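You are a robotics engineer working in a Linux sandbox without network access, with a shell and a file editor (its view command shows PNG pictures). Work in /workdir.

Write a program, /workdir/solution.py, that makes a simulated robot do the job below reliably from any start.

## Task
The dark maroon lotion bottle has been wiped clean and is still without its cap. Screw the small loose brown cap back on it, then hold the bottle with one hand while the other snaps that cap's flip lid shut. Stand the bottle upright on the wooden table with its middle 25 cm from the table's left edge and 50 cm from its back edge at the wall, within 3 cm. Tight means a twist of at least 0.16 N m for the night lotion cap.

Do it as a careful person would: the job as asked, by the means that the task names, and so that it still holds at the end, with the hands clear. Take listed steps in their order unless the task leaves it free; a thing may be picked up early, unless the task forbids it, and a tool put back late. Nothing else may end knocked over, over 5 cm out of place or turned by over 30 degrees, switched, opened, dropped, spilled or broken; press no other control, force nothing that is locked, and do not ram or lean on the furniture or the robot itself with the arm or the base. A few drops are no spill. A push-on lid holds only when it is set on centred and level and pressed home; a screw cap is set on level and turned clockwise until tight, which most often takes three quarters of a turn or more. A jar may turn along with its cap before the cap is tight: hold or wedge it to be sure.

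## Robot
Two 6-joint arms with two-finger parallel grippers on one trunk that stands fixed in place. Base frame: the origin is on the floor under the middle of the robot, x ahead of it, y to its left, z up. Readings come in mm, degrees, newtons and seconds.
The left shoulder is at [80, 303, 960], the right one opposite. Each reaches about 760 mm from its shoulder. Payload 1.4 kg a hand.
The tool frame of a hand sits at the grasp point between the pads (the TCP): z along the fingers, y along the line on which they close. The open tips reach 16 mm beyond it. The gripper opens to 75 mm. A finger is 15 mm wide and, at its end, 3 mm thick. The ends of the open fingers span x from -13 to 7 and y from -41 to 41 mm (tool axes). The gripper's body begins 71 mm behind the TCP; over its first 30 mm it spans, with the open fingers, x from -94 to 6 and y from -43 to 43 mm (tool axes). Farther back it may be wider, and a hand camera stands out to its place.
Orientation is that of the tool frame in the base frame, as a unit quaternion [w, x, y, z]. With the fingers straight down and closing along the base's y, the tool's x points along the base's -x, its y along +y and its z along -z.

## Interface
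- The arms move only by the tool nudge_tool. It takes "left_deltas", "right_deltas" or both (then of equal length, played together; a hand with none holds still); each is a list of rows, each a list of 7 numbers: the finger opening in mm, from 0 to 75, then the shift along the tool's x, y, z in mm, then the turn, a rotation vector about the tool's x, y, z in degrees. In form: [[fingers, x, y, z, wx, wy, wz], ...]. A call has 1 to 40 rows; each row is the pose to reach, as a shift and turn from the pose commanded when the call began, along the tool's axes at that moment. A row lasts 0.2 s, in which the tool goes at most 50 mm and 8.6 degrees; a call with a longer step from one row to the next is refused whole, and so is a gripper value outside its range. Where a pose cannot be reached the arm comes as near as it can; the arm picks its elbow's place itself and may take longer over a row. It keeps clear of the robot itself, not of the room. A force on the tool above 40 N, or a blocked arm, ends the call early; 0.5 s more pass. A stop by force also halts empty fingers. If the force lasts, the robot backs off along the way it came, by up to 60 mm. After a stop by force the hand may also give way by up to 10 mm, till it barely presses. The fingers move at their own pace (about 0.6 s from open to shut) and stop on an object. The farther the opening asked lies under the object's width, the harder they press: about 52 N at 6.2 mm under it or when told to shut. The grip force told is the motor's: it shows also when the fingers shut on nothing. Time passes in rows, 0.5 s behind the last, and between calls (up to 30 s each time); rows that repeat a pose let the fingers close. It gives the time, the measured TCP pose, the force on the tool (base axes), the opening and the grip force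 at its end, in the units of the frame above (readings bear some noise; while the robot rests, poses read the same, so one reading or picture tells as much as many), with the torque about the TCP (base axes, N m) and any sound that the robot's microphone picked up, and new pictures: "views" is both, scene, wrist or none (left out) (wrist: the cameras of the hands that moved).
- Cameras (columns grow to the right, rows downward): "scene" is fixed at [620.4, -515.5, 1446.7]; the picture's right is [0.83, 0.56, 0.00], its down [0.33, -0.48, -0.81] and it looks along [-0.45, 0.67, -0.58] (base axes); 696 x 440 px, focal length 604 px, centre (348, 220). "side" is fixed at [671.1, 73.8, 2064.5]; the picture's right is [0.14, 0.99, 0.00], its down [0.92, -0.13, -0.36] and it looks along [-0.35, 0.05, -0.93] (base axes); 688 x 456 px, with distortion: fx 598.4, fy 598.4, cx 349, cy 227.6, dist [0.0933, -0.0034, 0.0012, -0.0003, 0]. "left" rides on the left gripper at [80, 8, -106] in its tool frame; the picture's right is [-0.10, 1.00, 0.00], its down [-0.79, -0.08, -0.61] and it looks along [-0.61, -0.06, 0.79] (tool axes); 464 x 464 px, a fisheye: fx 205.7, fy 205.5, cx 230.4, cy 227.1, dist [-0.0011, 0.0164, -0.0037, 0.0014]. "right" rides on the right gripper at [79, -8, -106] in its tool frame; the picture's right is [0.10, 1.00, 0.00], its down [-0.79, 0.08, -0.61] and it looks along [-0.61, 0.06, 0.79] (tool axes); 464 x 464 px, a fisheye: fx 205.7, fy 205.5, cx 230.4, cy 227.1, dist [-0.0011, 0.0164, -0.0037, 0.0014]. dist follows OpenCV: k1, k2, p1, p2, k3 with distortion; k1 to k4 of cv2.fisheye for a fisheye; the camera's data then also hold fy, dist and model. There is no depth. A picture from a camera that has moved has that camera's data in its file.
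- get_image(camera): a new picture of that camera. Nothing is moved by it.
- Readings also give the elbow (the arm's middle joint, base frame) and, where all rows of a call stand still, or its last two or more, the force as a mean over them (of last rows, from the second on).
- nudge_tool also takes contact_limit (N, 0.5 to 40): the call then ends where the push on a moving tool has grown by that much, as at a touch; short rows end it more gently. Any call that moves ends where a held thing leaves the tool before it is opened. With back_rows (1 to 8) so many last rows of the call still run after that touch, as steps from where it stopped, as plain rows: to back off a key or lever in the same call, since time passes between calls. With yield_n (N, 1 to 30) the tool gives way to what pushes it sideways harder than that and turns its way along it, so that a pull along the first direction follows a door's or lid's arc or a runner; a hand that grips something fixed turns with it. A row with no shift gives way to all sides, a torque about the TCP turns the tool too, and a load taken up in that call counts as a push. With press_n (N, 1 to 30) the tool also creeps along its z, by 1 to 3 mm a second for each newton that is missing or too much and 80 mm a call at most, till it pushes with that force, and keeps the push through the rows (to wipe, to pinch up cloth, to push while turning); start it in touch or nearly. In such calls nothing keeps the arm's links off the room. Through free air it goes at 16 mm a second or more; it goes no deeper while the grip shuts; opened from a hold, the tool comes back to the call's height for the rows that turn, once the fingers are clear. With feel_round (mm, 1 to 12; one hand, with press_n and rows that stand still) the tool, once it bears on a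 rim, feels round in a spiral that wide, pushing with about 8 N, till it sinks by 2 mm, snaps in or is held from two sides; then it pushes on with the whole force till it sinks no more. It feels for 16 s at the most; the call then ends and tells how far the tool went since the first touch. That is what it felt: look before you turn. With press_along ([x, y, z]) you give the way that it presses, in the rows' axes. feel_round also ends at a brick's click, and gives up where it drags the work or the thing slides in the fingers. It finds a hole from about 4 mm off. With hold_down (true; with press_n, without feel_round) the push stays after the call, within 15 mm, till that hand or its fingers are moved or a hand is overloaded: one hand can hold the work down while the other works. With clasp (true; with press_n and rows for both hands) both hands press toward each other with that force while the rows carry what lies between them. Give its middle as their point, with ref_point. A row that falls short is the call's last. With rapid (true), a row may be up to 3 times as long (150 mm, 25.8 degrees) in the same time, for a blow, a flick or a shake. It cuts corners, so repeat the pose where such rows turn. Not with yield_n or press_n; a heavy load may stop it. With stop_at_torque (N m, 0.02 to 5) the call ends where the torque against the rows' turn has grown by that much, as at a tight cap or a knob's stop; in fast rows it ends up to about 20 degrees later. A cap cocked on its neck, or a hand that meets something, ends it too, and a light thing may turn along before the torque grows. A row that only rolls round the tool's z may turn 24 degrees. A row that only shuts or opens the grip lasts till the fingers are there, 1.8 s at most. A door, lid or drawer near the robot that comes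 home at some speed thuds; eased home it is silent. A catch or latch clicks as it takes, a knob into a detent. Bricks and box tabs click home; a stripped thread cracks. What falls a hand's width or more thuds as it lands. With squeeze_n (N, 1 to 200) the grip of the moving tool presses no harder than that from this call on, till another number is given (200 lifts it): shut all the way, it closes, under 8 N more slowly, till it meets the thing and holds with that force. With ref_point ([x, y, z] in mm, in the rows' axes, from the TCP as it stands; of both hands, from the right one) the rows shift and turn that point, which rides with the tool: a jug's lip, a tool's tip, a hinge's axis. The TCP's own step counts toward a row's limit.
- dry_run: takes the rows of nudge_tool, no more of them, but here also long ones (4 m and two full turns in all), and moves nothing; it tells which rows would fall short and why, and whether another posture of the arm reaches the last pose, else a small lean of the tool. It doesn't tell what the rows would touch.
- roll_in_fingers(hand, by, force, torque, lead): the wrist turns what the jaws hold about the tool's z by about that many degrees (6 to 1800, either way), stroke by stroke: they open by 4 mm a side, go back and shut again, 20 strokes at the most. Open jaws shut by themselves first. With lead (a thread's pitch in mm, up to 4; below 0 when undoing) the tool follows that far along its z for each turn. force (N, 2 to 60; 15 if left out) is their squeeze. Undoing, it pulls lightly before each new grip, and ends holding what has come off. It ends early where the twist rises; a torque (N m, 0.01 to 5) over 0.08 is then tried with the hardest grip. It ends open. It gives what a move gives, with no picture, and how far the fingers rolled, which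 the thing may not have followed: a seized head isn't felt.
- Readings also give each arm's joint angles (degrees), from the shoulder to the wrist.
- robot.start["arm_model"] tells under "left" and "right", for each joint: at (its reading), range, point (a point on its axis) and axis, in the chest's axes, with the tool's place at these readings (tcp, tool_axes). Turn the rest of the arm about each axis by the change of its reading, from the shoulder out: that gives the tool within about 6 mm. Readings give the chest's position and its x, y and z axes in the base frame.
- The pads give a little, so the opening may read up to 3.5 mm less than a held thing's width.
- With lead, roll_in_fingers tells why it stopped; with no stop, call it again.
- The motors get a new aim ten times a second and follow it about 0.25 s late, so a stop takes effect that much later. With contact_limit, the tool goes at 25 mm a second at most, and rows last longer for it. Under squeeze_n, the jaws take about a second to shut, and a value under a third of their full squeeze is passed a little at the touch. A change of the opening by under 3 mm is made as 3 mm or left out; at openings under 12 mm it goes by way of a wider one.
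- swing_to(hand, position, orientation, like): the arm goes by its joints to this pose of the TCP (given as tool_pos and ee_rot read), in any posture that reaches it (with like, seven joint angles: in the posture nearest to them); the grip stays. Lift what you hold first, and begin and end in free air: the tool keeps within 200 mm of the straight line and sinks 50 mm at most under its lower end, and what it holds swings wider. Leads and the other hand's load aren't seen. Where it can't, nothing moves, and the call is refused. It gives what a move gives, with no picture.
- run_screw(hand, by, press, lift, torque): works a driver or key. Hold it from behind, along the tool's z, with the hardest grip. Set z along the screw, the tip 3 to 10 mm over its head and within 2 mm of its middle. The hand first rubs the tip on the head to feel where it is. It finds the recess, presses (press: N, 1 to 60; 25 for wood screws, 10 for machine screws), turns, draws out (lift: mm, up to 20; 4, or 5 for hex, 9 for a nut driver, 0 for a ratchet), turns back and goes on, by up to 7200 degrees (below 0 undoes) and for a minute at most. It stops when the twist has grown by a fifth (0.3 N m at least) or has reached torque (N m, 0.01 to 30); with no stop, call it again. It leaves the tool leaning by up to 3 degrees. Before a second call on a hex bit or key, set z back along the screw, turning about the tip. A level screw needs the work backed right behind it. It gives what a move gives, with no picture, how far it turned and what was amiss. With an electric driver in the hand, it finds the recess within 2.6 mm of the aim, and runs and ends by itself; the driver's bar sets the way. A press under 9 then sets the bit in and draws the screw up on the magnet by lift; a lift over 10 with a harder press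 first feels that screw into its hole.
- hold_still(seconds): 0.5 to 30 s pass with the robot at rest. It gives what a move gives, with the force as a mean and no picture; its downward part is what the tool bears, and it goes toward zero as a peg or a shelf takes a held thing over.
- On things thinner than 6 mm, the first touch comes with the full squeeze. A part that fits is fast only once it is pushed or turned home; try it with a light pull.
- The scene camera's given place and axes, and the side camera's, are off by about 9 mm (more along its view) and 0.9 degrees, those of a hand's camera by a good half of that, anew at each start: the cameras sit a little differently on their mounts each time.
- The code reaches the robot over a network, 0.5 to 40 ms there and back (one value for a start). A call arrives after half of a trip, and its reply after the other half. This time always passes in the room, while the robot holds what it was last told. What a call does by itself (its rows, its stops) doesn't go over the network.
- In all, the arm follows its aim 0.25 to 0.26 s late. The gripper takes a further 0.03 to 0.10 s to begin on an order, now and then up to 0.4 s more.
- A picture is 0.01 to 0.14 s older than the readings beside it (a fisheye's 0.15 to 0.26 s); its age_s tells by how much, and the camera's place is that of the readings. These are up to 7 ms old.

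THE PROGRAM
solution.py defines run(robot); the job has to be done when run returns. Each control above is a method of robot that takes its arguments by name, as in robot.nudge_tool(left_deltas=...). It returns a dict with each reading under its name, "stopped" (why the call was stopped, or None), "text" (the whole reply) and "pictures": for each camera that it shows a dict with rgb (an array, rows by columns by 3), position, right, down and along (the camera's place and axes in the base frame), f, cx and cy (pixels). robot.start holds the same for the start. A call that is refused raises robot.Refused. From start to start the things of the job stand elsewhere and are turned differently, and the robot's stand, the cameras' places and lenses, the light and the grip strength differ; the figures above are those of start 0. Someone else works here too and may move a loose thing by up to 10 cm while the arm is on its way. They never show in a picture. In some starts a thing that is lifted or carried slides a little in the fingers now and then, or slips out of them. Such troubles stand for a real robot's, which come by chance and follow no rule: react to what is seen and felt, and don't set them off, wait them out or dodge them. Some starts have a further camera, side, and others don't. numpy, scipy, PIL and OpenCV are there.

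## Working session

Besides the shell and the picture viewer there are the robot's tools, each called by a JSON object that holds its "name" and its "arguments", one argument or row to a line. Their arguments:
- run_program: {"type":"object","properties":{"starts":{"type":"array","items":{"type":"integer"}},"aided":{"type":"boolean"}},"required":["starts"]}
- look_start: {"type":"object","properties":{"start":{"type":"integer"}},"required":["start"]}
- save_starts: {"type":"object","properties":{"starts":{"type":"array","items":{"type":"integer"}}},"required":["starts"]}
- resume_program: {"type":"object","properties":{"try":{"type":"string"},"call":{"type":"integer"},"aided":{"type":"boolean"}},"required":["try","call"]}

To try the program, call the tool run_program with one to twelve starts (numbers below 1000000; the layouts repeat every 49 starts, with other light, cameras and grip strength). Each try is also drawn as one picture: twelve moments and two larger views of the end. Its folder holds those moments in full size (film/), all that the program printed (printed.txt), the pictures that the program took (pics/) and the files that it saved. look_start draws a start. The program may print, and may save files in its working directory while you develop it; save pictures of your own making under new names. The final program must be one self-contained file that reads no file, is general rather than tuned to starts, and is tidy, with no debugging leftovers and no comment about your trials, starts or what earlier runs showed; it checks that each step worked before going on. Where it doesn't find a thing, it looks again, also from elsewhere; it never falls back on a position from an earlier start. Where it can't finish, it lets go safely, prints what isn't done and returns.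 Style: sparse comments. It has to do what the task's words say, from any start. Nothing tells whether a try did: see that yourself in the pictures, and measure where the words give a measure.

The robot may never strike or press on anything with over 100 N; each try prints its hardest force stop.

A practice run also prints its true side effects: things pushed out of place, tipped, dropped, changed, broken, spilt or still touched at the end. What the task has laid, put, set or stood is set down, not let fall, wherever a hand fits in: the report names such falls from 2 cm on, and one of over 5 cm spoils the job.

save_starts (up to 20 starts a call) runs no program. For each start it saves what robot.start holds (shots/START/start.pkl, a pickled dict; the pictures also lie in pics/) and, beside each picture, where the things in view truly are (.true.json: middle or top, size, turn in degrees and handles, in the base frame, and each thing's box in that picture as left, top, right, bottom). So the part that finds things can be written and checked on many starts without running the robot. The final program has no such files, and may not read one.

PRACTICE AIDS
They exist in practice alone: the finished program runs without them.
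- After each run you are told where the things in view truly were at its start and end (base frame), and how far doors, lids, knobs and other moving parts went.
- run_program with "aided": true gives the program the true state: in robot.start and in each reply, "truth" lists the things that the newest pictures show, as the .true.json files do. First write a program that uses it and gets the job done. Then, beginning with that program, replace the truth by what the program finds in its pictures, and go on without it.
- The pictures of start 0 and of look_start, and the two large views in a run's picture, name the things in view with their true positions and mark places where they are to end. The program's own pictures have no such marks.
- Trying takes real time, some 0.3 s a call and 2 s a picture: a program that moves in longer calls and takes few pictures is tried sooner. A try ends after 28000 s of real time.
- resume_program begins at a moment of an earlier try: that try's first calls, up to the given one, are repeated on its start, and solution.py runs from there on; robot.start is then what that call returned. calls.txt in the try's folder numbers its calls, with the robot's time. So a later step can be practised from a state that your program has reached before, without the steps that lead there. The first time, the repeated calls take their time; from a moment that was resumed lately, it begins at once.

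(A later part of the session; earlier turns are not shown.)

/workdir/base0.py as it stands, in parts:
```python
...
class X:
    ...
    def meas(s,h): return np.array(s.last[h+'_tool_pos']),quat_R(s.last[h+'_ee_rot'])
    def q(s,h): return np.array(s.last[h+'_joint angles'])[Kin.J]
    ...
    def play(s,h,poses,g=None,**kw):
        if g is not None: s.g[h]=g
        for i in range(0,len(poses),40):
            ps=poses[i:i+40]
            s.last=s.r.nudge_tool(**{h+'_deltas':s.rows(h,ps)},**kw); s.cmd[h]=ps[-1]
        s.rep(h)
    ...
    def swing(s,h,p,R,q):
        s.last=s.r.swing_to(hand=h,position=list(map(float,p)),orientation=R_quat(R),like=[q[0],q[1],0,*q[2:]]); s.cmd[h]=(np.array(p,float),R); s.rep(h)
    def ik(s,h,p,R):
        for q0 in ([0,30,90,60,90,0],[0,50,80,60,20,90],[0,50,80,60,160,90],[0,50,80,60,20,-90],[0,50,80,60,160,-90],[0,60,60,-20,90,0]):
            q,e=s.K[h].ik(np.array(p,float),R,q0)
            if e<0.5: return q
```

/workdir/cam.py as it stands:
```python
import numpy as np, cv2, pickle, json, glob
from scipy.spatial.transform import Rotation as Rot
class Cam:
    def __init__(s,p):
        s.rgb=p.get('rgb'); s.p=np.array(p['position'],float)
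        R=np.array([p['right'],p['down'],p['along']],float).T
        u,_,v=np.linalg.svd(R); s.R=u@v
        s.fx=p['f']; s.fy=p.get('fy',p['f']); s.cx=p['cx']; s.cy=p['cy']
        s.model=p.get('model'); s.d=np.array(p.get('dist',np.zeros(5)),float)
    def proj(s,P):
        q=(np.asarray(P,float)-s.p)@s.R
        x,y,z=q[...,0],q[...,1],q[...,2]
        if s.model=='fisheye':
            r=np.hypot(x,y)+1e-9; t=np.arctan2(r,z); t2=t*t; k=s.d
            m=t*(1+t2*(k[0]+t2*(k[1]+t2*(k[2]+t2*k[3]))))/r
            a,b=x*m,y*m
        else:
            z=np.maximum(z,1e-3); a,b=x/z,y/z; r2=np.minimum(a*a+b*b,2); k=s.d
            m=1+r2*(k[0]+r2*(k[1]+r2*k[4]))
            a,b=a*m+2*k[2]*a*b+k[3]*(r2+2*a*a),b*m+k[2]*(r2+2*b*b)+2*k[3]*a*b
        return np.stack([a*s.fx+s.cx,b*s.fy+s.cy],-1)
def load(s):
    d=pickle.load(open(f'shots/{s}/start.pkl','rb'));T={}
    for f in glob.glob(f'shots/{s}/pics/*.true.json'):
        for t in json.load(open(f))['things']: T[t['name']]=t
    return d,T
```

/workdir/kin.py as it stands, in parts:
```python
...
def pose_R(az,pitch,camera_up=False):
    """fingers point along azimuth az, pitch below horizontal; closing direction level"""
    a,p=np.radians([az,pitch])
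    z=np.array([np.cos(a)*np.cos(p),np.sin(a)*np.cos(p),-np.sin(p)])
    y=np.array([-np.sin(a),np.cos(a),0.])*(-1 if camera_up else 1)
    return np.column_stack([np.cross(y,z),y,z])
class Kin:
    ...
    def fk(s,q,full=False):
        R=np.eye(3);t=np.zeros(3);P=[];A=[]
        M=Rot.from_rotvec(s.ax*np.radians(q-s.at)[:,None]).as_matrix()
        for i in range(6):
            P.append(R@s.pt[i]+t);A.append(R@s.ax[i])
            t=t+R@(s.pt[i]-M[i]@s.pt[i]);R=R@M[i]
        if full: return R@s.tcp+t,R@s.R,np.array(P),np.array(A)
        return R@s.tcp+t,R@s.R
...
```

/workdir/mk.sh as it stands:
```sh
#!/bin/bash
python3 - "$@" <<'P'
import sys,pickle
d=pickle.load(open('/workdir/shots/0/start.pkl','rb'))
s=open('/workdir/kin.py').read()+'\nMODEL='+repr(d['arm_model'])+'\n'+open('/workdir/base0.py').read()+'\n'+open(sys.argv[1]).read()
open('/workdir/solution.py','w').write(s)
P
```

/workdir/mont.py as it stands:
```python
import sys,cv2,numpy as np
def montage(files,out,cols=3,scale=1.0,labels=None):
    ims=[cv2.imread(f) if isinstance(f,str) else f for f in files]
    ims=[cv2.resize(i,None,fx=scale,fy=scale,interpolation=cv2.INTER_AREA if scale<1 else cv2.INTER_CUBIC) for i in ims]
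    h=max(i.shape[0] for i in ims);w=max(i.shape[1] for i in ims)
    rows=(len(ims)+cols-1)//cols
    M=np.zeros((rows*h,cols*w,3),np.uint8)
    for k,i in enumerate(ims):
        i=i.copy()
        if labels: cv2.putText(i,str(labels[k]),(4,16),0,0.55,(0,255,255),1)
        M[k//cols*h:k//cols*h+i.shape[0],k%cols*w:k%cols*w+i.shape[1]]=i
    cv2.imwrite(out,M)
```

View /workdir/v/a.png

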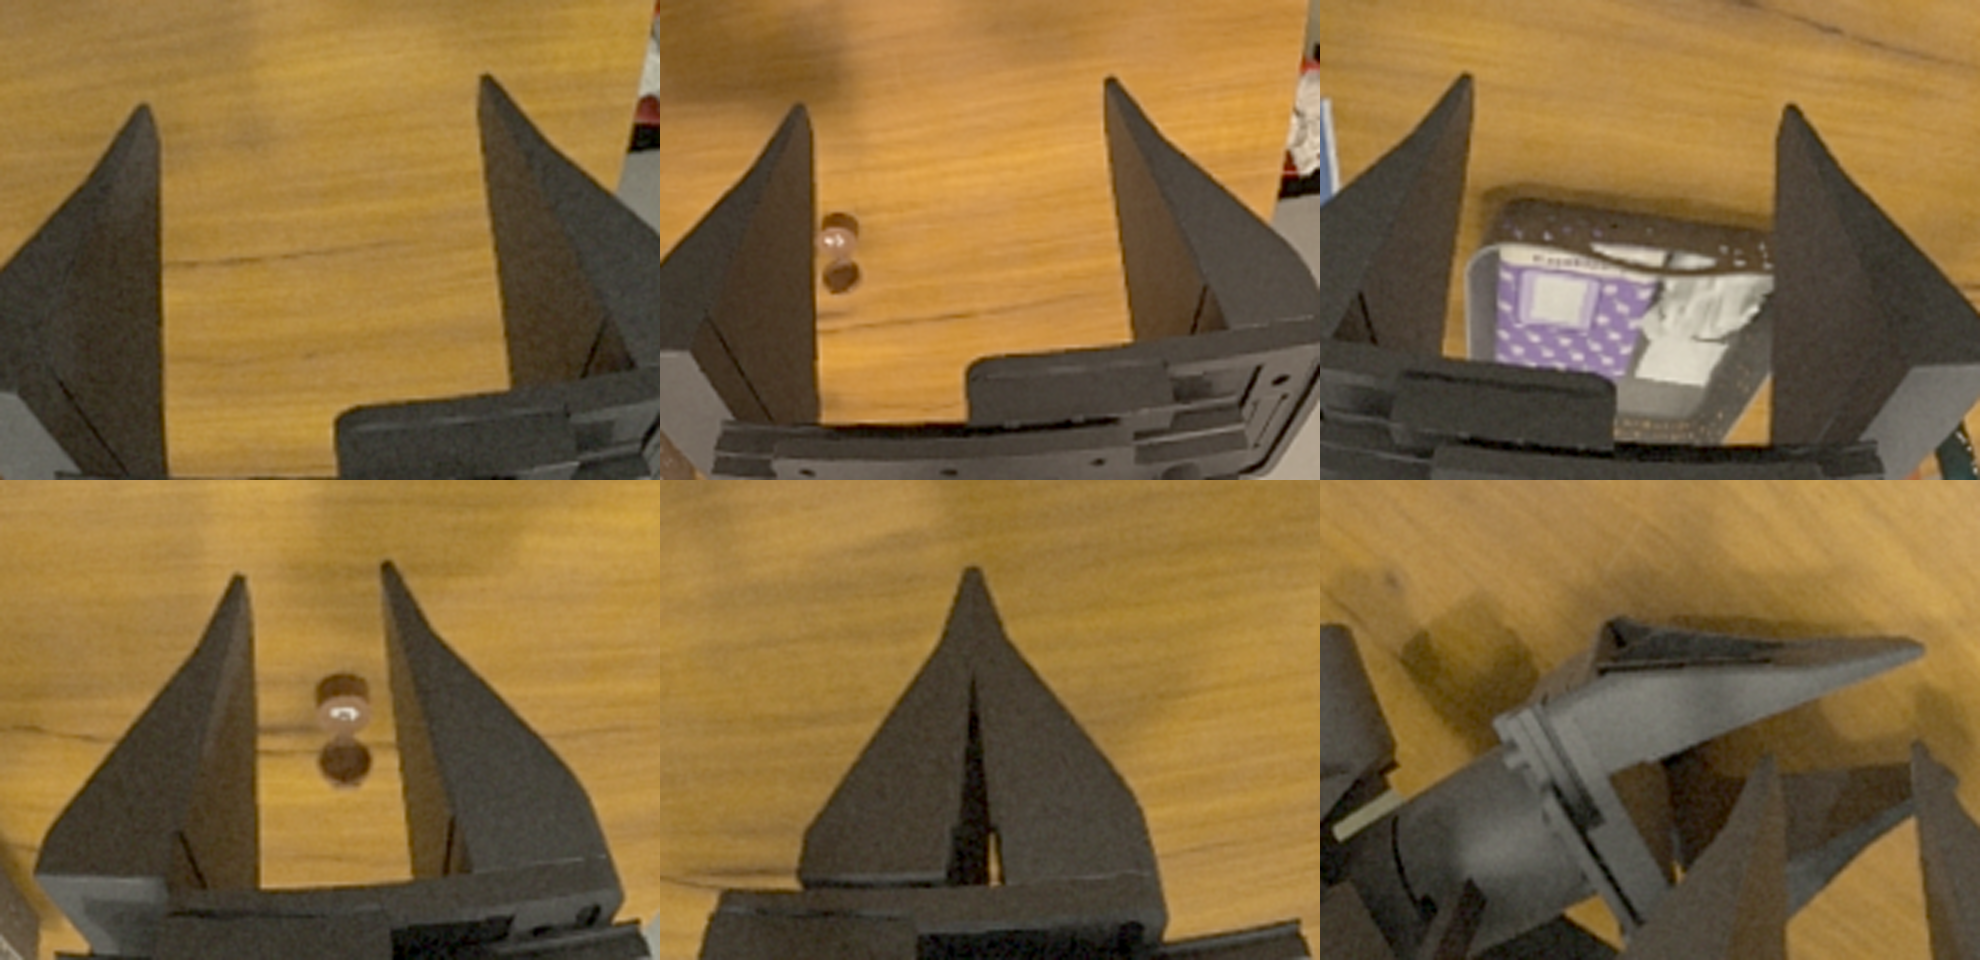

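```bash
cd /workdir && cat > tips.py <<'E'
from reg import *
from kin import *
np.set_printoptions(precision=1,suppress=True,linewidth=200)
def quat_R(q): return Rot.from_quat([q[1],q[2],q[3],q[0]]).as_matrix()
def rays(s,uv):
    a=(uv[...,0]-s.cx)/s.fx;b=(uv[...,1]-s.cy)/s.fy;r=np.hypot(a,b)+1e-9;t=r.copy();k=s.d
    for _ in range(8): t2=t*t;t=r/(1+t2*(k[0]+t2*(k[1]+t2*(k[2]+t2*k[3]))))
    return np.stack([a/r*np.sin(t),b/r*np.sin(t),np.cos(t)],-1)@s.R.T
out={}
for s in range(49):
    d,T=load(s)
    for h in ('left','right'):
        C=Cam(d['pictures'][h]);R=quat_R(d[h+'_ee_rot']);C.p=R.T@(C.p-d[h+'_tool_pos']);C.R=R.T@C.R
        if s<4: print(h,C.p,C.R[:,2]*100,C.fx,C.cx,C.cy,C.rgb.shape)
        f=C.rgb.astype(np.float32);W=f[...,0]-f[...,2]
        for sg in (-1,1):
            c=C.proj([0,sg*39,16]);x0,y0=int(c[0])-40,int(c[1])-20
            p=cv2.resize(W[y0:y0+70,x0:x0+80],None,fx=4,fy=4,interpolation=cv2.INTER_CUBIC);bg=np.median(p[:20])
            if bg<50 or p[:20].min()<.6*bg: continue
            m=(p<.55*bg).astype(np.uint8);n,lab=cv2.connectedComponents(m);l=np.bincount(lab[-8:][m[-8:]>0]).argmax();m=lab==l
            ys=np.nonzero(m.any(1))[0];
            if ys[0]<10: continue
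            pts=[(np.nonzero(m[ys[0]+3])[0].mean(),ys[0])]
            for dy in (3,8,16,26,38):
                y=min(ys[0]+4*dy,len(m)-1);xs=np.nonzero(m[y])[0];pts+=[(xs[0],y),(xs[-1],y)]
            uv=(np.array(pts)+.5)/4-.5+[x0,y0]
            out.setdefault((h,sg),[]).append((C.p,rays(C,uv)))
for k,v in out.items():
    p=np.mean([a for a,b in v],0);r=np.median([b for a,b in v],0);print(k,len(v),p)
    t=np.array([a+b[0]*(16-a[2])/b[0,2] for a,b in v]);print(' tip',t.mean(0),t.std(0))
    o,i=(r[1::2],r[2::2]) if k[1]<0 else (r[2::2],r[1::2])
    print(' outer',(p+o*((2-p[0])/o[:,0])[:,None]).ravel());print(' inner',(p+i*((37.5*k[1]-p[1])/i[:,1])[:,None]).ravel())
E
python3 tips.py
```

```text
left [  80.3    7.5 -105.9] [-61.   -6.2  79. ] 205.7 230.4 227.1 (464, 464, 3)
right [  79.9   -6.9 -105.9] [-60.8   5.9  79.2] 205.7 230.4 227.1 (464, 464, 3)
left [  80.3    8.1 -106.2] [-60.8  -6.1  79.1] 205.7 230.4 227.1 (464, 464, 3)
right [  79.1   -7.  -105.9] [-60.8   6.   79.2] 205.7 230.4 227.1 (464, 464, 3)
left [  81.     7.3 -104.8] [-61.   -5.8  79. ] 205.7 230.4 227.1 (464, 464, 3)
right [  80.1   -7.2 -105.8] [-61.1   6.1  78.9] 205.7 230.4 227.1 (464, 464, 3)
left [  78.5    7.5 -105.9] [-60.8  -6.   79.2] 205.7 230.4 227.1 (464, 464, 3)
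right [  80.    -8.6 -106. ] [-60.8   5.9  79.1] 205.7 230.4 227.1 (464, 464, 3)
('left', 1) 36 [  79.6    7.9 -105.9]
 tip [ 6.5 40.5 16. ] [3.7 5.7 0. ]
 outer [  2.   43.7  20.1   2.   45.   13.    2.   47.1   2.9   2.   50.6  -8.7   2.   54.6 -20.1]
 inner [  5.1  37.5  15.7   1.2  37.5  15.4  -4.7  37.5  13.9  -9.9  37.5   8.8 -15.6  37.5   2.1]
('right', -1) 40 [  79.4   -7.7 -105.8]
 tip [  4.1 -42.9  16. ] [ 7.6 10.3  0. ]
 outer [  2.  -43.5  16.5   2.  -46.   10.    2.  -48.5  -0.4   2.  -54.6 -11.4   2.  -55.1 -22.8]
 inner [  3.4 -37.5  15.5  -0.7 -37.5  15.4  -6.1 -37.5  13.3 -14.7 -37.5  12.4 -23.8 -37.5   9.2]
('right', 1) 32 [  79.4   -7.7 -105.8]
 tip [ 5.5 38.5 16. ] [3.4 2.9 0. ]
 outer [  2.   42.6  17.5   2.   43.7  11.3   2.   45.8   2.2   2.   48.7  -7.8   2.   52.8 -19.1]
 inner [  1.9  37.5  17.   -2.7  37.5  17.2  -8.2  37.5  14.8 -15.9  37.5  13.3 -35.4  37.5  18.4]
('left', -1) 28 [  79.5    7.8 -106. ]
 tip [  7.  -39.1  16. ] [3.5 3.8 0. ]
 outer [  2.  -44.1  20.9   2.  -45.6  14.4   2.  -48.1   5.2   2.  -50.3  -5.5   2.  -55.4 -16.9]
 inner [  3.5 -37.5  17.4   0.2 -37.5  15.6  -4.5 -37.5  12.2  -9.3 -37.5   6.5 -14.9 -37.5  -0.8]
```

```bash
cd /workdir && python3 - <<'E'
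from cam import *
from mont import *
import cv2
ims=[]
for s,c in [(0,'scene'),(1,'side'),(21,'side'),(7,'left'),(4,'left'),(34,'left'),(13,'side'),(2,'scene'),(10,'left'),(27,'left'),(21,'scene'),(8,'side')]:
    d,T=load(s)
    tt={t['name']:t for t in json.load(open(f'shots/{s}/pics/000_{c}.true.json'))['things']}
    if 'night lotion cap' not in tt: continue
    b=tt['night lotion cap']['box'];x,y=(b[0]+b[2])//2,(b[1]+b[3])//2
    rgb=d['pictures'][c]['rgb'];f=cv2.GaussianBlur(rgb.astype(np.float32),(0,0),.8)+3
    R,G,B=f[...,0],f[...,1],f[...,2];m=(R>1.3*G)&(G>2*B)&(R>40)
    w=np.median(f[m],0);print(s,c,w.round())
    ch=[rgb[...,::-1].copy(),np.clip(128+400*(G/R-w[1]/w[0]),0,255),np.clip(60+400*(B/R-w[2]/w[0]),0,255)]
    ims.append(np.vstack([cv2.resize(cv2.getRectSubPix(i.astype(np.uint8) if i.ndim==3 else cv2.cvtColor(i.astype(np.uint8),8),(80,80),(x,y)),(240,240),interpolation=cv2.INTER_NEAREST) for i in ch]))
montage(ims[:8],'v/a.png',8)
# platform corners by triangulation, start 0
d,T=load(0);A=Cam(d['pictures']['side']);B=Cam(d['pictures']['scene'])
from scipy.optimize import least_squares
d,T=load(21);A=Cam(d['pictures']['side'])
for z in (860,880,900):
    print(z,[least_squares(lambda x:A.proj([*x,z])-uv,[0,0]).x.round() for uv in ([76,259],[433,47],[14,165])])
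d,T=load(27);A=Cam(d['pictures']['scene'])
for z in (860,880,900):
    print(z,[least_squares(lambda x:A.proj([*x,z])-uv,[0,0]).x.round() for uv in ([(752-626)/.9,(885-792)/.9],[(1193-626)/.9,(951-792)/.9])])
print(least_squares(lambda x:A.proj([130,400,x[0]])[1:]-(980-792)/.9,[800]).x)
E
```

```text
0 scene [126.  81.  25.]
1 side [125.  83.  29.]
21 side [139.  91.  34.]
7 left [161.  95.  32.]
4 left [158. 105.  36.]
34 left [141.  94.  32.]
13 side [140.  95.  37.]
2 scene [153.  99.  36.]
10 left [146.  96.  35.]
27 left [145.  98.  36.]
21 scene [140.  93.  32.]
8 side [151. 102.  38.]
860 [array([ 166., -445.]), array([168., 409.]), array([ -69., -456.])]
880 [array([ 173., -438.]), array([175., 402.]), array([ -58., -450.])]
900 [array([ 180., -432.]), array([182., 394.]), array([ -47., -443.])]
860 [array([ 146., -460.]), array([172., 404.])]
880 [array([ 180., -436.]), array([204., 396.])]
900 [array([ 213., -412.]), array([237., 387.])]
[765.09354787]
```

View /workdir/v/a.png

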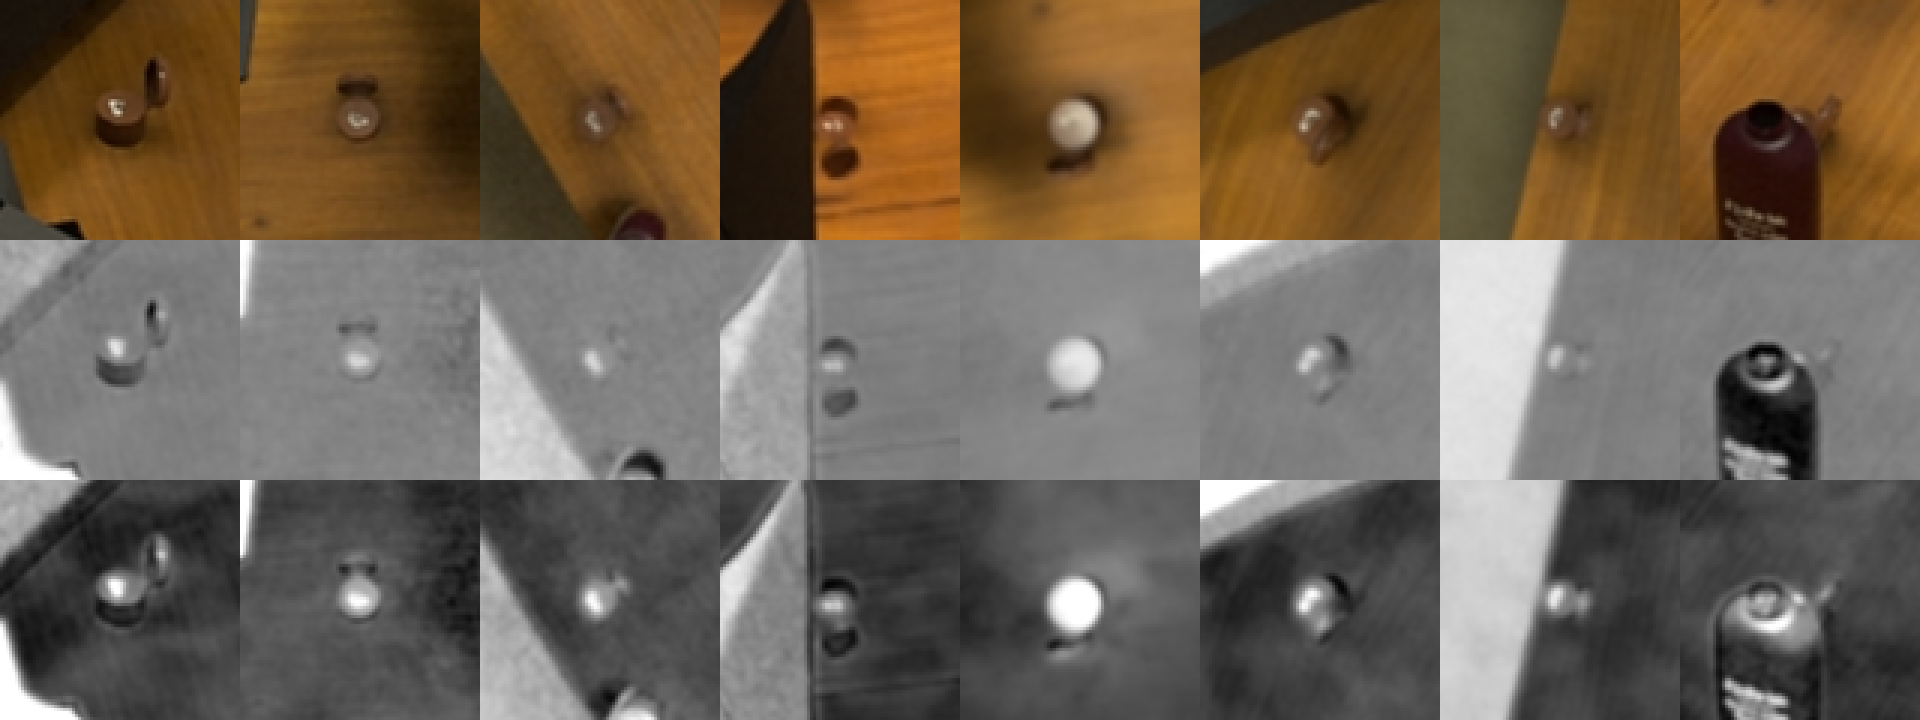

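```bash
cd /workdir && python3 - <<'E'
from cam import *
from mont import *
import cv2,glob
ims=[]
def hue(rgb):
    f=cv2.GaussianBlur(rgb.astype(np.float32),(0,0),.8)
    R,G,B=f[...,0],f[...,1],f[...,2];m=(R>1.3*G)&(G>2*B)&(R>40)
    h0=np.median(((G-B)/(R-B+1e-3))[m])
    c=((G-B)-h0*(R-B))/np.maximum(R-B,20)
    return np.clip(128+500*c,0,255).astype(np.uint8),h0
for s,c in [(0,'scene'),(1,'side'),(21,'side'),(7,'left'),(4,'left'),(34,'left'),(13,'side'),(2,'scene')]:
    d,T=load(s)
    tt={t['name']:t for t in json.load(open(f'shots/{s}/pics/000_{c}.true.json'))['things']}
    b=tt['night lotion cap']['box'];x,y=(b[0]+b[2])//2,(b[1]+b[3])//2
    H,h0=hue(d['pictures'][c]['rgb']);print(s,c,h0)
    ims.append(cv2.resize(cv2.getRectSubPix(cv2.cvtColor(H,8),(80,80),(x,y)),(232,232),interpolation=cv2.INTER_NEAREST))
top=np.hstack(ims)
ims=[]
for f in ['runs/006_start44/pics/016_left.png','runs/006_start44/pics/017_right.png','shots/7/pics/000_left.png','shots/34/pics/000_left.png']:
    ims.append(cv2.cvtColor(hue(cv2.imread(f)[...,::-1])[0],8))
cv2.imwrite('v/a.png',np.vstack([top,np.hstack(ims)]))
E
```

```text
0 scene 0.5548531
1 side 0.558115
21 side 0.54190403
7 left 0.4869953
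4 left 0.5590751
34 left 0.56570494
13 side 0.55913967
2 scene 0.54159456
```

View /workdir/v/a.png

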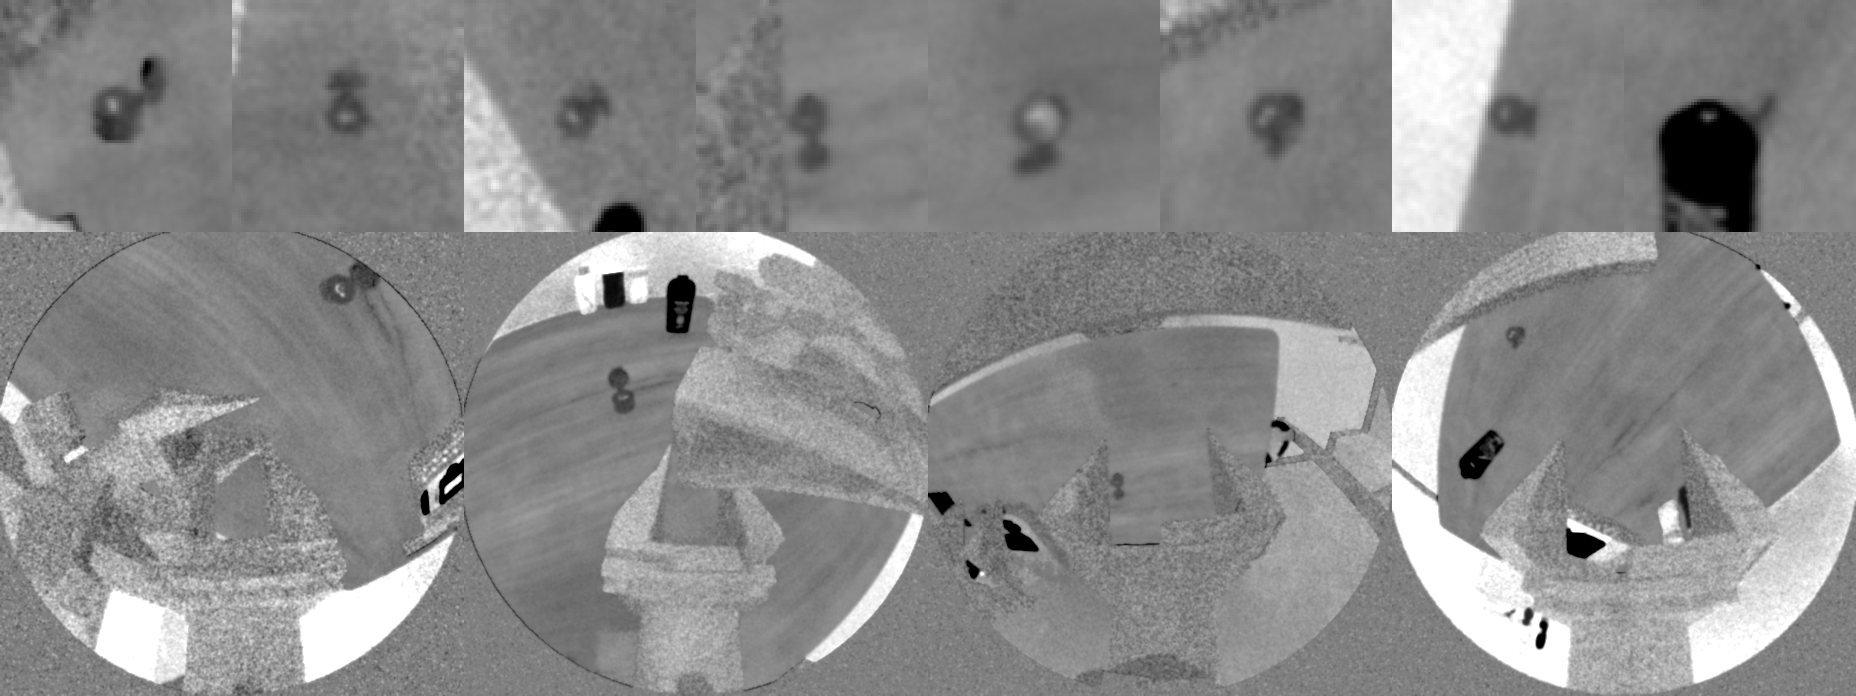

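```bash
cd /workdir && cat > e3.py <<'E'
import pickle
def run(robot):
    x=X(robot); log=[]; h='left'; k=x.K[h]
    x.rep=lambda h:None
    x.swing('right',[300,-350,950],pose_R(0,90),x.ik('right',[300,-350,950],pose_R(0,90)))
    q0=x.ik(h,[380,30,900],pose_R(30,90)); x.swing(h,[380,30,900],pose_R(30,90),q0)
    def do(tag,qs):
        x.play(h,[k.fk(q) for q in qs]); q,_=k.ik(*x.meas(h),x.q(h),n=5)
        log.append((tag,qs[-1]-q0,q-q0,np.array(x.last[h+'_ft_force']),np.array(x.last[h+'_ft_torque'])))
    s=np.array([.5,1,-.8,.6,.5,.7])
    do('pre',[q0-3*s]*2)
    for a in list(np.arange(-1,2.1,.25))+list(np.arange(1.75,-2.1,-.25)): do('step',[q0+a*s])
    rng=np.random.default_rng(0)
    for i in range(8):
        t=q0+rng.normal(size=6)*1.5
        do('deg',[t+a*s for a in (2.4,-2,1.7,-1.4,1.1,-.8,.5,0)])
    for i in range(8):
        t=q0+rng.normal(size=6)*1.5
        do('deg2',[t+a*s for a in (1.8,1.8,-1.5,-1.5,1.25,1.25,-1.,-1.,.8,.8,-.6,-.6,0)])
    for i in range(8):
        t=q0+rng.normal(size=6)*1.5
        do('slow',[t+a*s for a in (-2,-2,-2,-1.5,-1,-.6,-.2,.1,.4,.6,.8,.9)])
        log[-1]=(log[-1][0],t-q0,*log[-1][2:])
    pickle.dump(log,open('log.pkl','wb'))
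E
./mk.sh e3.py
```

```text
(no output)
```

{"name": "run_program", "arguments": {
  "starts": [44,13],
  "aided": true
}}

```text
start 44: the program crashed; ended at 30 s after 36 calls; force stops 0; side effects: none; picture: runs/008_start44/film.png
truly, at the start (base frame, mm): night lotion bottle middle [740.0, -110.0, 815.0], turned 79.0 degrees; night lotion flip lid middle [553.0, 50.0, 783.0], turned to 100.0 degrees (shut 0.0, open 150.0); wooden table top [547.0, -230.0, 750.0], turned -90.0 degrees; night lotion cap middle [532.0, 50.0, 759.0], turned -90.0 degrees; crumpled wet wipe middle [594.0, -276.0, 762.0], its own corners [[528.0, -237.0, 778.0], [560.0, -313.0, 753.0], [630.0, -330.0, 770.0], [619.0, -233.0, 753.0]], 54% lying open
truly, at the end (base frame, mm): night lotion bottle middle [740.0, -110.0, 815.0], turned 79.0 degrees; night lotion flip lid middle [553.0, 50.0, 783.0], turned to 100.0 degrees (shut 0.0, open 150.0); wooden table top [547.0, -230.0, 750.0], turned -90.0 degrees; night lotion cap middle [532.0, 50.0, 759.0], turned -90.0 degrees; crumpled wet wipe middle [594.0, -276.0, 762.0], its own corners [[528.0, -237.0, 778.0], [560.0, -313.0, 753.0], [630.0, -330.0, 770.0], [619.0, -233.0, 753.0]], 54% lying open; fresh wet wipe middle [639.0, -391.0, 760.0], its own corners [[564.0, -373.0, 760.0], [564.0, -410.0, 760.0], [714.0, -410.0, 760.0], [714.0, -372.0, 760.0]], 65% lying open; pack of wet wipes middle [640.0, -392.0, 759.0]; plastic basket middle [673.0, -344.0, 788.0], turned -90.0 degrees
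truly, parts that move: night lotion flip lid turns from 0 (shut) to 150 (open) degrees: 100 at the start, 100 to 100 on the way, 100 at the end
Traceback (most recent call last):
  File "solution.py", line 99, in run
    do('deg',[t+a*s for a in (2.4,-2,1.7,-1.4,1.1,-.8,.5,0)])
    ~~^^^^^^^^^^^^^^^^^^^^^^^^^^^^^^^^^^^^^^^^^^^^^^^^^^^^^^^
  File "solution.py", line 91, in do
    x.play(h,[k.fk(q) for q in qs]); q,_=k.ik(*x.meas(h),x.q(h),n=5)
    ~~~~~~^^^^^^^^^^^^^^^^^^^^^^^^^
  File "solution.py", line 68, in play
    s.last=s.r.nudge_tool(**{h+'_deltas':s.rows(h,ps)},**kw); s.cmd[h]=ps[-1]
           ~~~~~~~~~~~~~~^^^^^^^^^^^^^^^^^^^^^^^^^^^^^^^^^^^
Refused: row 1 steps farther than a row can; nothing moved

start 13: the program crashed; ended at 31 s after 36 calls; force stops 0; side effects: none; picture: runs/008_start13/film.png
truly, at the start (base frame, mm): night lotion bottle middle [632.0, 13.0, 815.0], turned 140.0 degrees; night lotion flip lid middle [550.0, -132.0, 783.0], turned to 100.0 degrees (shut 0.0, open 150.0); wooden table top [830.0, 198.0, 750.0], turned 0.0 degrees; elbow rub flip lid middle [529.0, 298.0, 893.0], turned to -0.0 degrees (shut 0.0, open 150.0); elbow rub cap middle [529.0, 298.0, 880.0], turned -4.0 degrees; elbow rub bottle middle [529.0, 298.0, 815.0], turned -4.0 degrees; night lotion cap middle [550.0, -153.0, 759.0], turned 0.0 degrees; hand lotion flip lid middle [609.0, 313.0, 880.0], turned to -0.0 degrees (shut 0.0, open 150.0); hand lotion cap middle [609.0, 313.0, 868.0], turned 0.0 degrees; hand lotion bottle middle [609.0, 313.0, 809.0], turned 0.0 degrees; foot talc flip lid middle [684.0, 321.0, 862.0], turned to -0.0 degrees (shut 0.0, open 150.0); foot talc cap middle [684.0, 321.0, 849.0], turned -3.0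 degrees
truly, at the end (base frame, mm): night lotion bottle middle [632.0, 13.0, 815.0], turned 140.0 degrees; night lotion flip lid middle [550.0, -132.0, 783.0], turned to 100.0 degrees (shut 0.0, open 150.0); wooden table top [830.0, 198.0, 750.0], turned 0.0 degrees; elbow rub flip lid middle [529.0, 298.0, 893.0], turned to -0.0 degrees (shut 0.0, open 150.0); elbow rub cap middle [529.0, 298.0, 880.0], turned -4.0 degrees; night lotion cap middle [550.0, -153.0, 759.0], turned 0.0 degrees; elbow rub bottle middle [529.0, 298.0, 815.0], turned -4.0 degrees; hand lotion flip lid middle [609.0, 313.0, 880.0], turned to -0.0 degrees (shut 0.0, open 150.0); hand lotion cap middle [609.0, 313.0, 868.0], turned 0.0 degrees; hand lotion bottle middle [609.0, 313.0, 809.0], turned 0.0 degrees; foot talc flip lid middle [684.0, 321.0, 862.0], turned to -0.0 degrees (shut 0.0, open 150.0); foot talc cap middle [684.0, 321.0, 849.0], turned -3.0 degrees; foot talc bottle middle [684.0, 321.0, 800.0], turned -3.0 degrees
truly, parts that move: night lotion flip lid turns from 0 (shut) to 150 (open) degrees: 100 at the start, 100 to 100 on the way, 100 at the end; elbow rub flip lid turns from 0 (shut) to 150 (open) degrees: -0 at the start, -0 to -0 on the way, -0 at the end; hand lotion flip lid turns from 0 (shut) to 150 (open) degrees: -0 at the start, -0 to -0 on the way, -0 at the end; foot talc flip lid turns from 0 (shut) to 150 (open) degrees: -0 at the start, -0 to -0 on the way, -0 at the end
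Traceback (most recent call last):
  File "solution.py", line 99, in run
    do('deg',[t+a*s for a in (2.4,-2,1.7,-1.4,1.1,-.8,.5,0)])
    ~~^^^^^^^^^^^^^^^^^^^^^^^^^^^^^^^^^^^^^^^^^^^^^^^^^^^^^^^
  File "solution.py", line 91, in do
    x.play(h,[k.fk(q) for q in qs]); q,_=k.ik(*x.meas(h),x.q(h),n=5)
    ~~~~~~^^^^^^^^^^^^^^^^^^^^^^^^^
  File "solution.py", line 68, in play
    s.last=s.r.nudge_tool(**{h+'_deltas':s.rows(h,ps)},**kw); s.cmd[h]=ps[-1]
           ~~~~~~~~~~~~~~^^^^^^^^^^^^^^^^^^^^^^^^^^^^^^^^^^^
Refused: row 1 steps farther than a row can; nothing moved
```

```bash
cd /workdir && python3 - <<'E'
import pickle,numpy as np,glob
np.set_printoptions(precision=2,suppress=True,linewidth=200)
for n,f in enumerate(sorted(glob.glob('runs/008*/log.pkl'))):
    L=pickle.load(open(f,'rb'))
    if n==0:
      for t,c,q,F,T in L:
        if t=='step': print('%.2f'%c[1],q,q-c,F.round(0))
    for tag in('deg','deg2','slow'):
        e=np.array([q-c for t,c,q,F,T in L if t==tag]);print(tag,e.mean(0),e.std(0))
E
```

```text
(no output)
```

```bash
cd /workdir; ls; cat kin.py; cat base0.py; cat mk.sh; cat cam.py
```

```text
an2.pkl
an2.py
an3.py
base0.py
cam.py
e1.py
e2.py
e3.py
herr.py
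kin.py
map.npz
mk.sh
mkmap.py
mont.py
pics
reg.py
runs
shots
solution.py
start0
summ.py
tips.py
v
import numpy as np
from scipy.spatial.transform import Rotation as Rot
def unit(v):
    v=np.asarray(v,float); return v/np.linalg.norm(v)
def rot(axis,deg):
    return Rot.from_rotvec(unit(axis)*np.radians(deg)).as_matrix()
def rotvec(R):
    return np.degrees(Rot.from_matrix(R).as_rotvec())
def ortho(M):
    u,_,v=np.linalg.svd(np.asarray(M,float)); return u@v
def pose_R(az,pitch,camera_up=False):
    """fingers point along azimuth az, pitch below horizontal; closing direction level"""
    a,p=np.radians([az,pitch])
    z=np.array([np.cos(a)*np.cos(p),np.sin(a)*np.cos(p),-np.sin(p)])
    y=np.array([-np.sin(a),np.cos(a),0.])*(-1 if camera_up else 1)
    return np.column_stack([np.cross(y,z),y,z])
class Kin:
    J=[0,1,3,4,5,6]
    def __init__(s,m,chest):
        s.at=np.array(m['at'])[s.J]; s.rng=np.array(m['range'])[s.J]
        s.pt=np.array(m['point'])[s.J]+chest; s.ax=np.array([unit(m['axis'][j]) for j in s.J])
        s.tcp=np.array(m['tcp'])+chest; s.R=ortho(np.array(m['tool_axes']).T)
    def fk(s,q,full=False):
        R=np.eye(3);t=np.zeros(3);P=[];A=[]
        M=Rot.from_rotvec(s.ax*np.radians(q-s.at)[:,None]).as_matrix()
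        for i in range(6):
            P.append(R@s.pt[i]+t);A.append(R@s.ax[i])
            t=t+R@(s.pt[i]-M[i]@s.pt[i]);R=R@M[i]
        if full: return R@s.tcp+t,R@s.R,np.array(P),np.array(A)
        return R@s.tcp+t,R@s.R
    def ik(s,p,R,q,margin=0,n=40):
        q=np.array(q,float)
        for _ in range(n):
            c,C,P,A=s.fk(q,True)
            e=np.r_[p-c,200*Rot.from_matrix(R@C.T).as_rotvec()]
            if np.abs(e).max()<0.05: break
            Jm=np.vstack([np.cross(A,c-P).T,200*A.T])
            d=np.degrees(np.linalg.solve(Jm.T@Jm+25*np.eye(6),Jm.T@e))
            d*=min(1,25/np.abs(d).max())
            q=np.clip(q+d,s.rng[:,0]+margin,s.rng[:,1]-margin)
        return q,np.linalg.norm(e)
import cv2, time
def quat_R(q):
    return Rot.from_quat([q[1],q[2],q[3],q[0]]).as_matrix()
def R_quat(R):
    x,y,z,w=Rot.from_matrix(R).as_quat(); return [w,x,y,z]
np.set_printoptions(precision=1,suppress=True,linewidth=200)
class X:
    def __init__(s,robot):
        s.r=robot; s.last=robot.start
        s.K={h:Kin(MODEL[h],np.array(robot.start['chest position'])) for h in ('left','right')}
        s.cmd={h:s.meas(h) for h in s.K}; s.g={h:75 for h in s.K}
    def meas(s,h): return np.array(s.last[h+'_tool_pos']),quat_R(s.last[h+'_ee_rot'])
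    def q(s,h): return np.array(s.last[h+'_joint angles'])[Kin.J]
    def rows(s,h,poses,g=None):
        p0,R0=s.cmd[h]
        return [[float(s.g[h] if g is None else g),*map(float,R0.T@(p-p0)),*map(float,rotvec(R0.T@R))] for p,R in poses]
    def line(s,h,p,R,v=35,w=7):
        p0,R0=s.cmd[h]; rv=rotvec(R0.T@R)
        n=max(1,int(np.ceil(max(np.linalg.norm(p-p0)/v,np.linalg.norm(rv)/w))))
        return [(p0+(p-p0)*k/n,R0@Rot.from_rotvec(np.radians(rv)*k/n).as_matrix()) for k in range(1,n+1)]
    def play(s,h,poses,g=None,**kw):
        if g is not None: s.g[h]=g
        for i in range(0,len(poses),40):
            ps=poses[i:i+40]
            s.last=s.r.nudge_tool(**{h+'_deltas':s.rows(h,ps)},**kw); s.cmd[h]=ps[-1]
        s.rep(h)
    def rep(s,h):
        p,R=s.meas(h);pc,Rc=s.cmd[h]
        print(h,'t',s.last['t'],'p',p,'err',p-pc,rotvec(R@Rc.T),'q',s.q(h),'F',s.last[h+'_ft_force'],s.last[h+'_ft_torque'],'g',s.last[h+'_grip_width'],s.last['stopped'] or '')
        for l in s.last['text'].split('\n'):
            if not l.startswith(('left_','right_','chest','t:')) and 'allow a turn' not in l: print('   |',l)
    def go(s,h,p,R,g=None,v=35,w=7,hold=0,**kw):
        L=s.line(h,np.array(p,float),R,v,w); s.play(h,L+[L[-1]]*hold,g,**kw)
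    def swing(s,h,p,R,q):
        s.last=s.r.swing_to(hand=h,position=list(map(float,p)),orientation=R_quat(R),like=[q[0],q[1],0,*q[2:]]); s.cmd[h]=(np.array(p,float),R); s.rep(h)
    def ik(s,h,p,R):
        for q0 in ([0,30,90,60,90,0],[0,50,80,60,20,90],[0,50,80,60,160,90],[0,50,80,60,20,-90],[0,50,80,60,160,-90],[0,60,60,-20,90,0]):
            q,e=s.K[h].ik(np.array(p,float),R,q0)
            if e<0.5: return q
#!/bin/bash
python3 - "$@" <<'P'
import sys,pickle
d=pickle.load(open('/workdir/shots/0/start.pkl','rb'))
s=open('/workdir/kin.py').read()+'\nMODEL='+repr(d['arm_model'])+'\n'+open('/workdir/base0.py').read()+'\n'+open(sys.argv[1]).read()
open('/workdir/solution.py','w').write(s)
P
import numpy as np, cv2, pickle, json, glob
from scipy.spatial.transform import Rotation as Rot
class Cam:
    def __init__(s,p):
        s.rgb=p.get('rgb'); s.p=np.array(p['position'],float)
        R=np.array([p['right'],p['down'],p['along']],float).T
        u,_,v=np.linalg.svd(R); s.R=u@v
        s.fx=p['f']; s.fy=p.get('fy',p['f']); s.cx=p['cx']; s.cy=p['cy']
        s.model=p.get('model'); s.d=np.array(p.get('dist',np.zeros(5)),float)
    def proj(s,P):
        q=(np.asarray(P,float)-s.p)@s.R
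        x,y,z=q[...,0],q[...,1],q[...,2]
        if s.model=='fisheye':
            r=np.hypot(x,y)+1e-9; t=np.arctan2(r,z); t2=t*t; k=s.d
            m=t*(1+t2*(k[0]+t2*(k[1]+t2*(k[2]+t2*k[3]))))/r
            a,b=x*m,y*m
        else:
            z=np.maximum(z,1e-3); a,b=x/z,y/z; r2=np.minimum(a*a+b*b,2); k=s.d
            m=1+r2*(k[0]+r2*(k[1]+r2*k[4]))
            a,b=a*m+2*k[2]*a*b+k[3]*(r2+2*a*a),b*m+k[2]*(r2+2*b*b)+2*k[3]*a*b
        return np.stack([a*s.fx+s.cx,b*s.fy+s.cy],-1)
def load(s):
    d=pickle.load(open(f'shots/{s}/start.pkl','rb'));T={}
    for f in glob.glob(f'shots/{s}/pics/*.true.json'):
        for t in json.load(open(f))['things']: T[t['name']]=t
    return d,T
```

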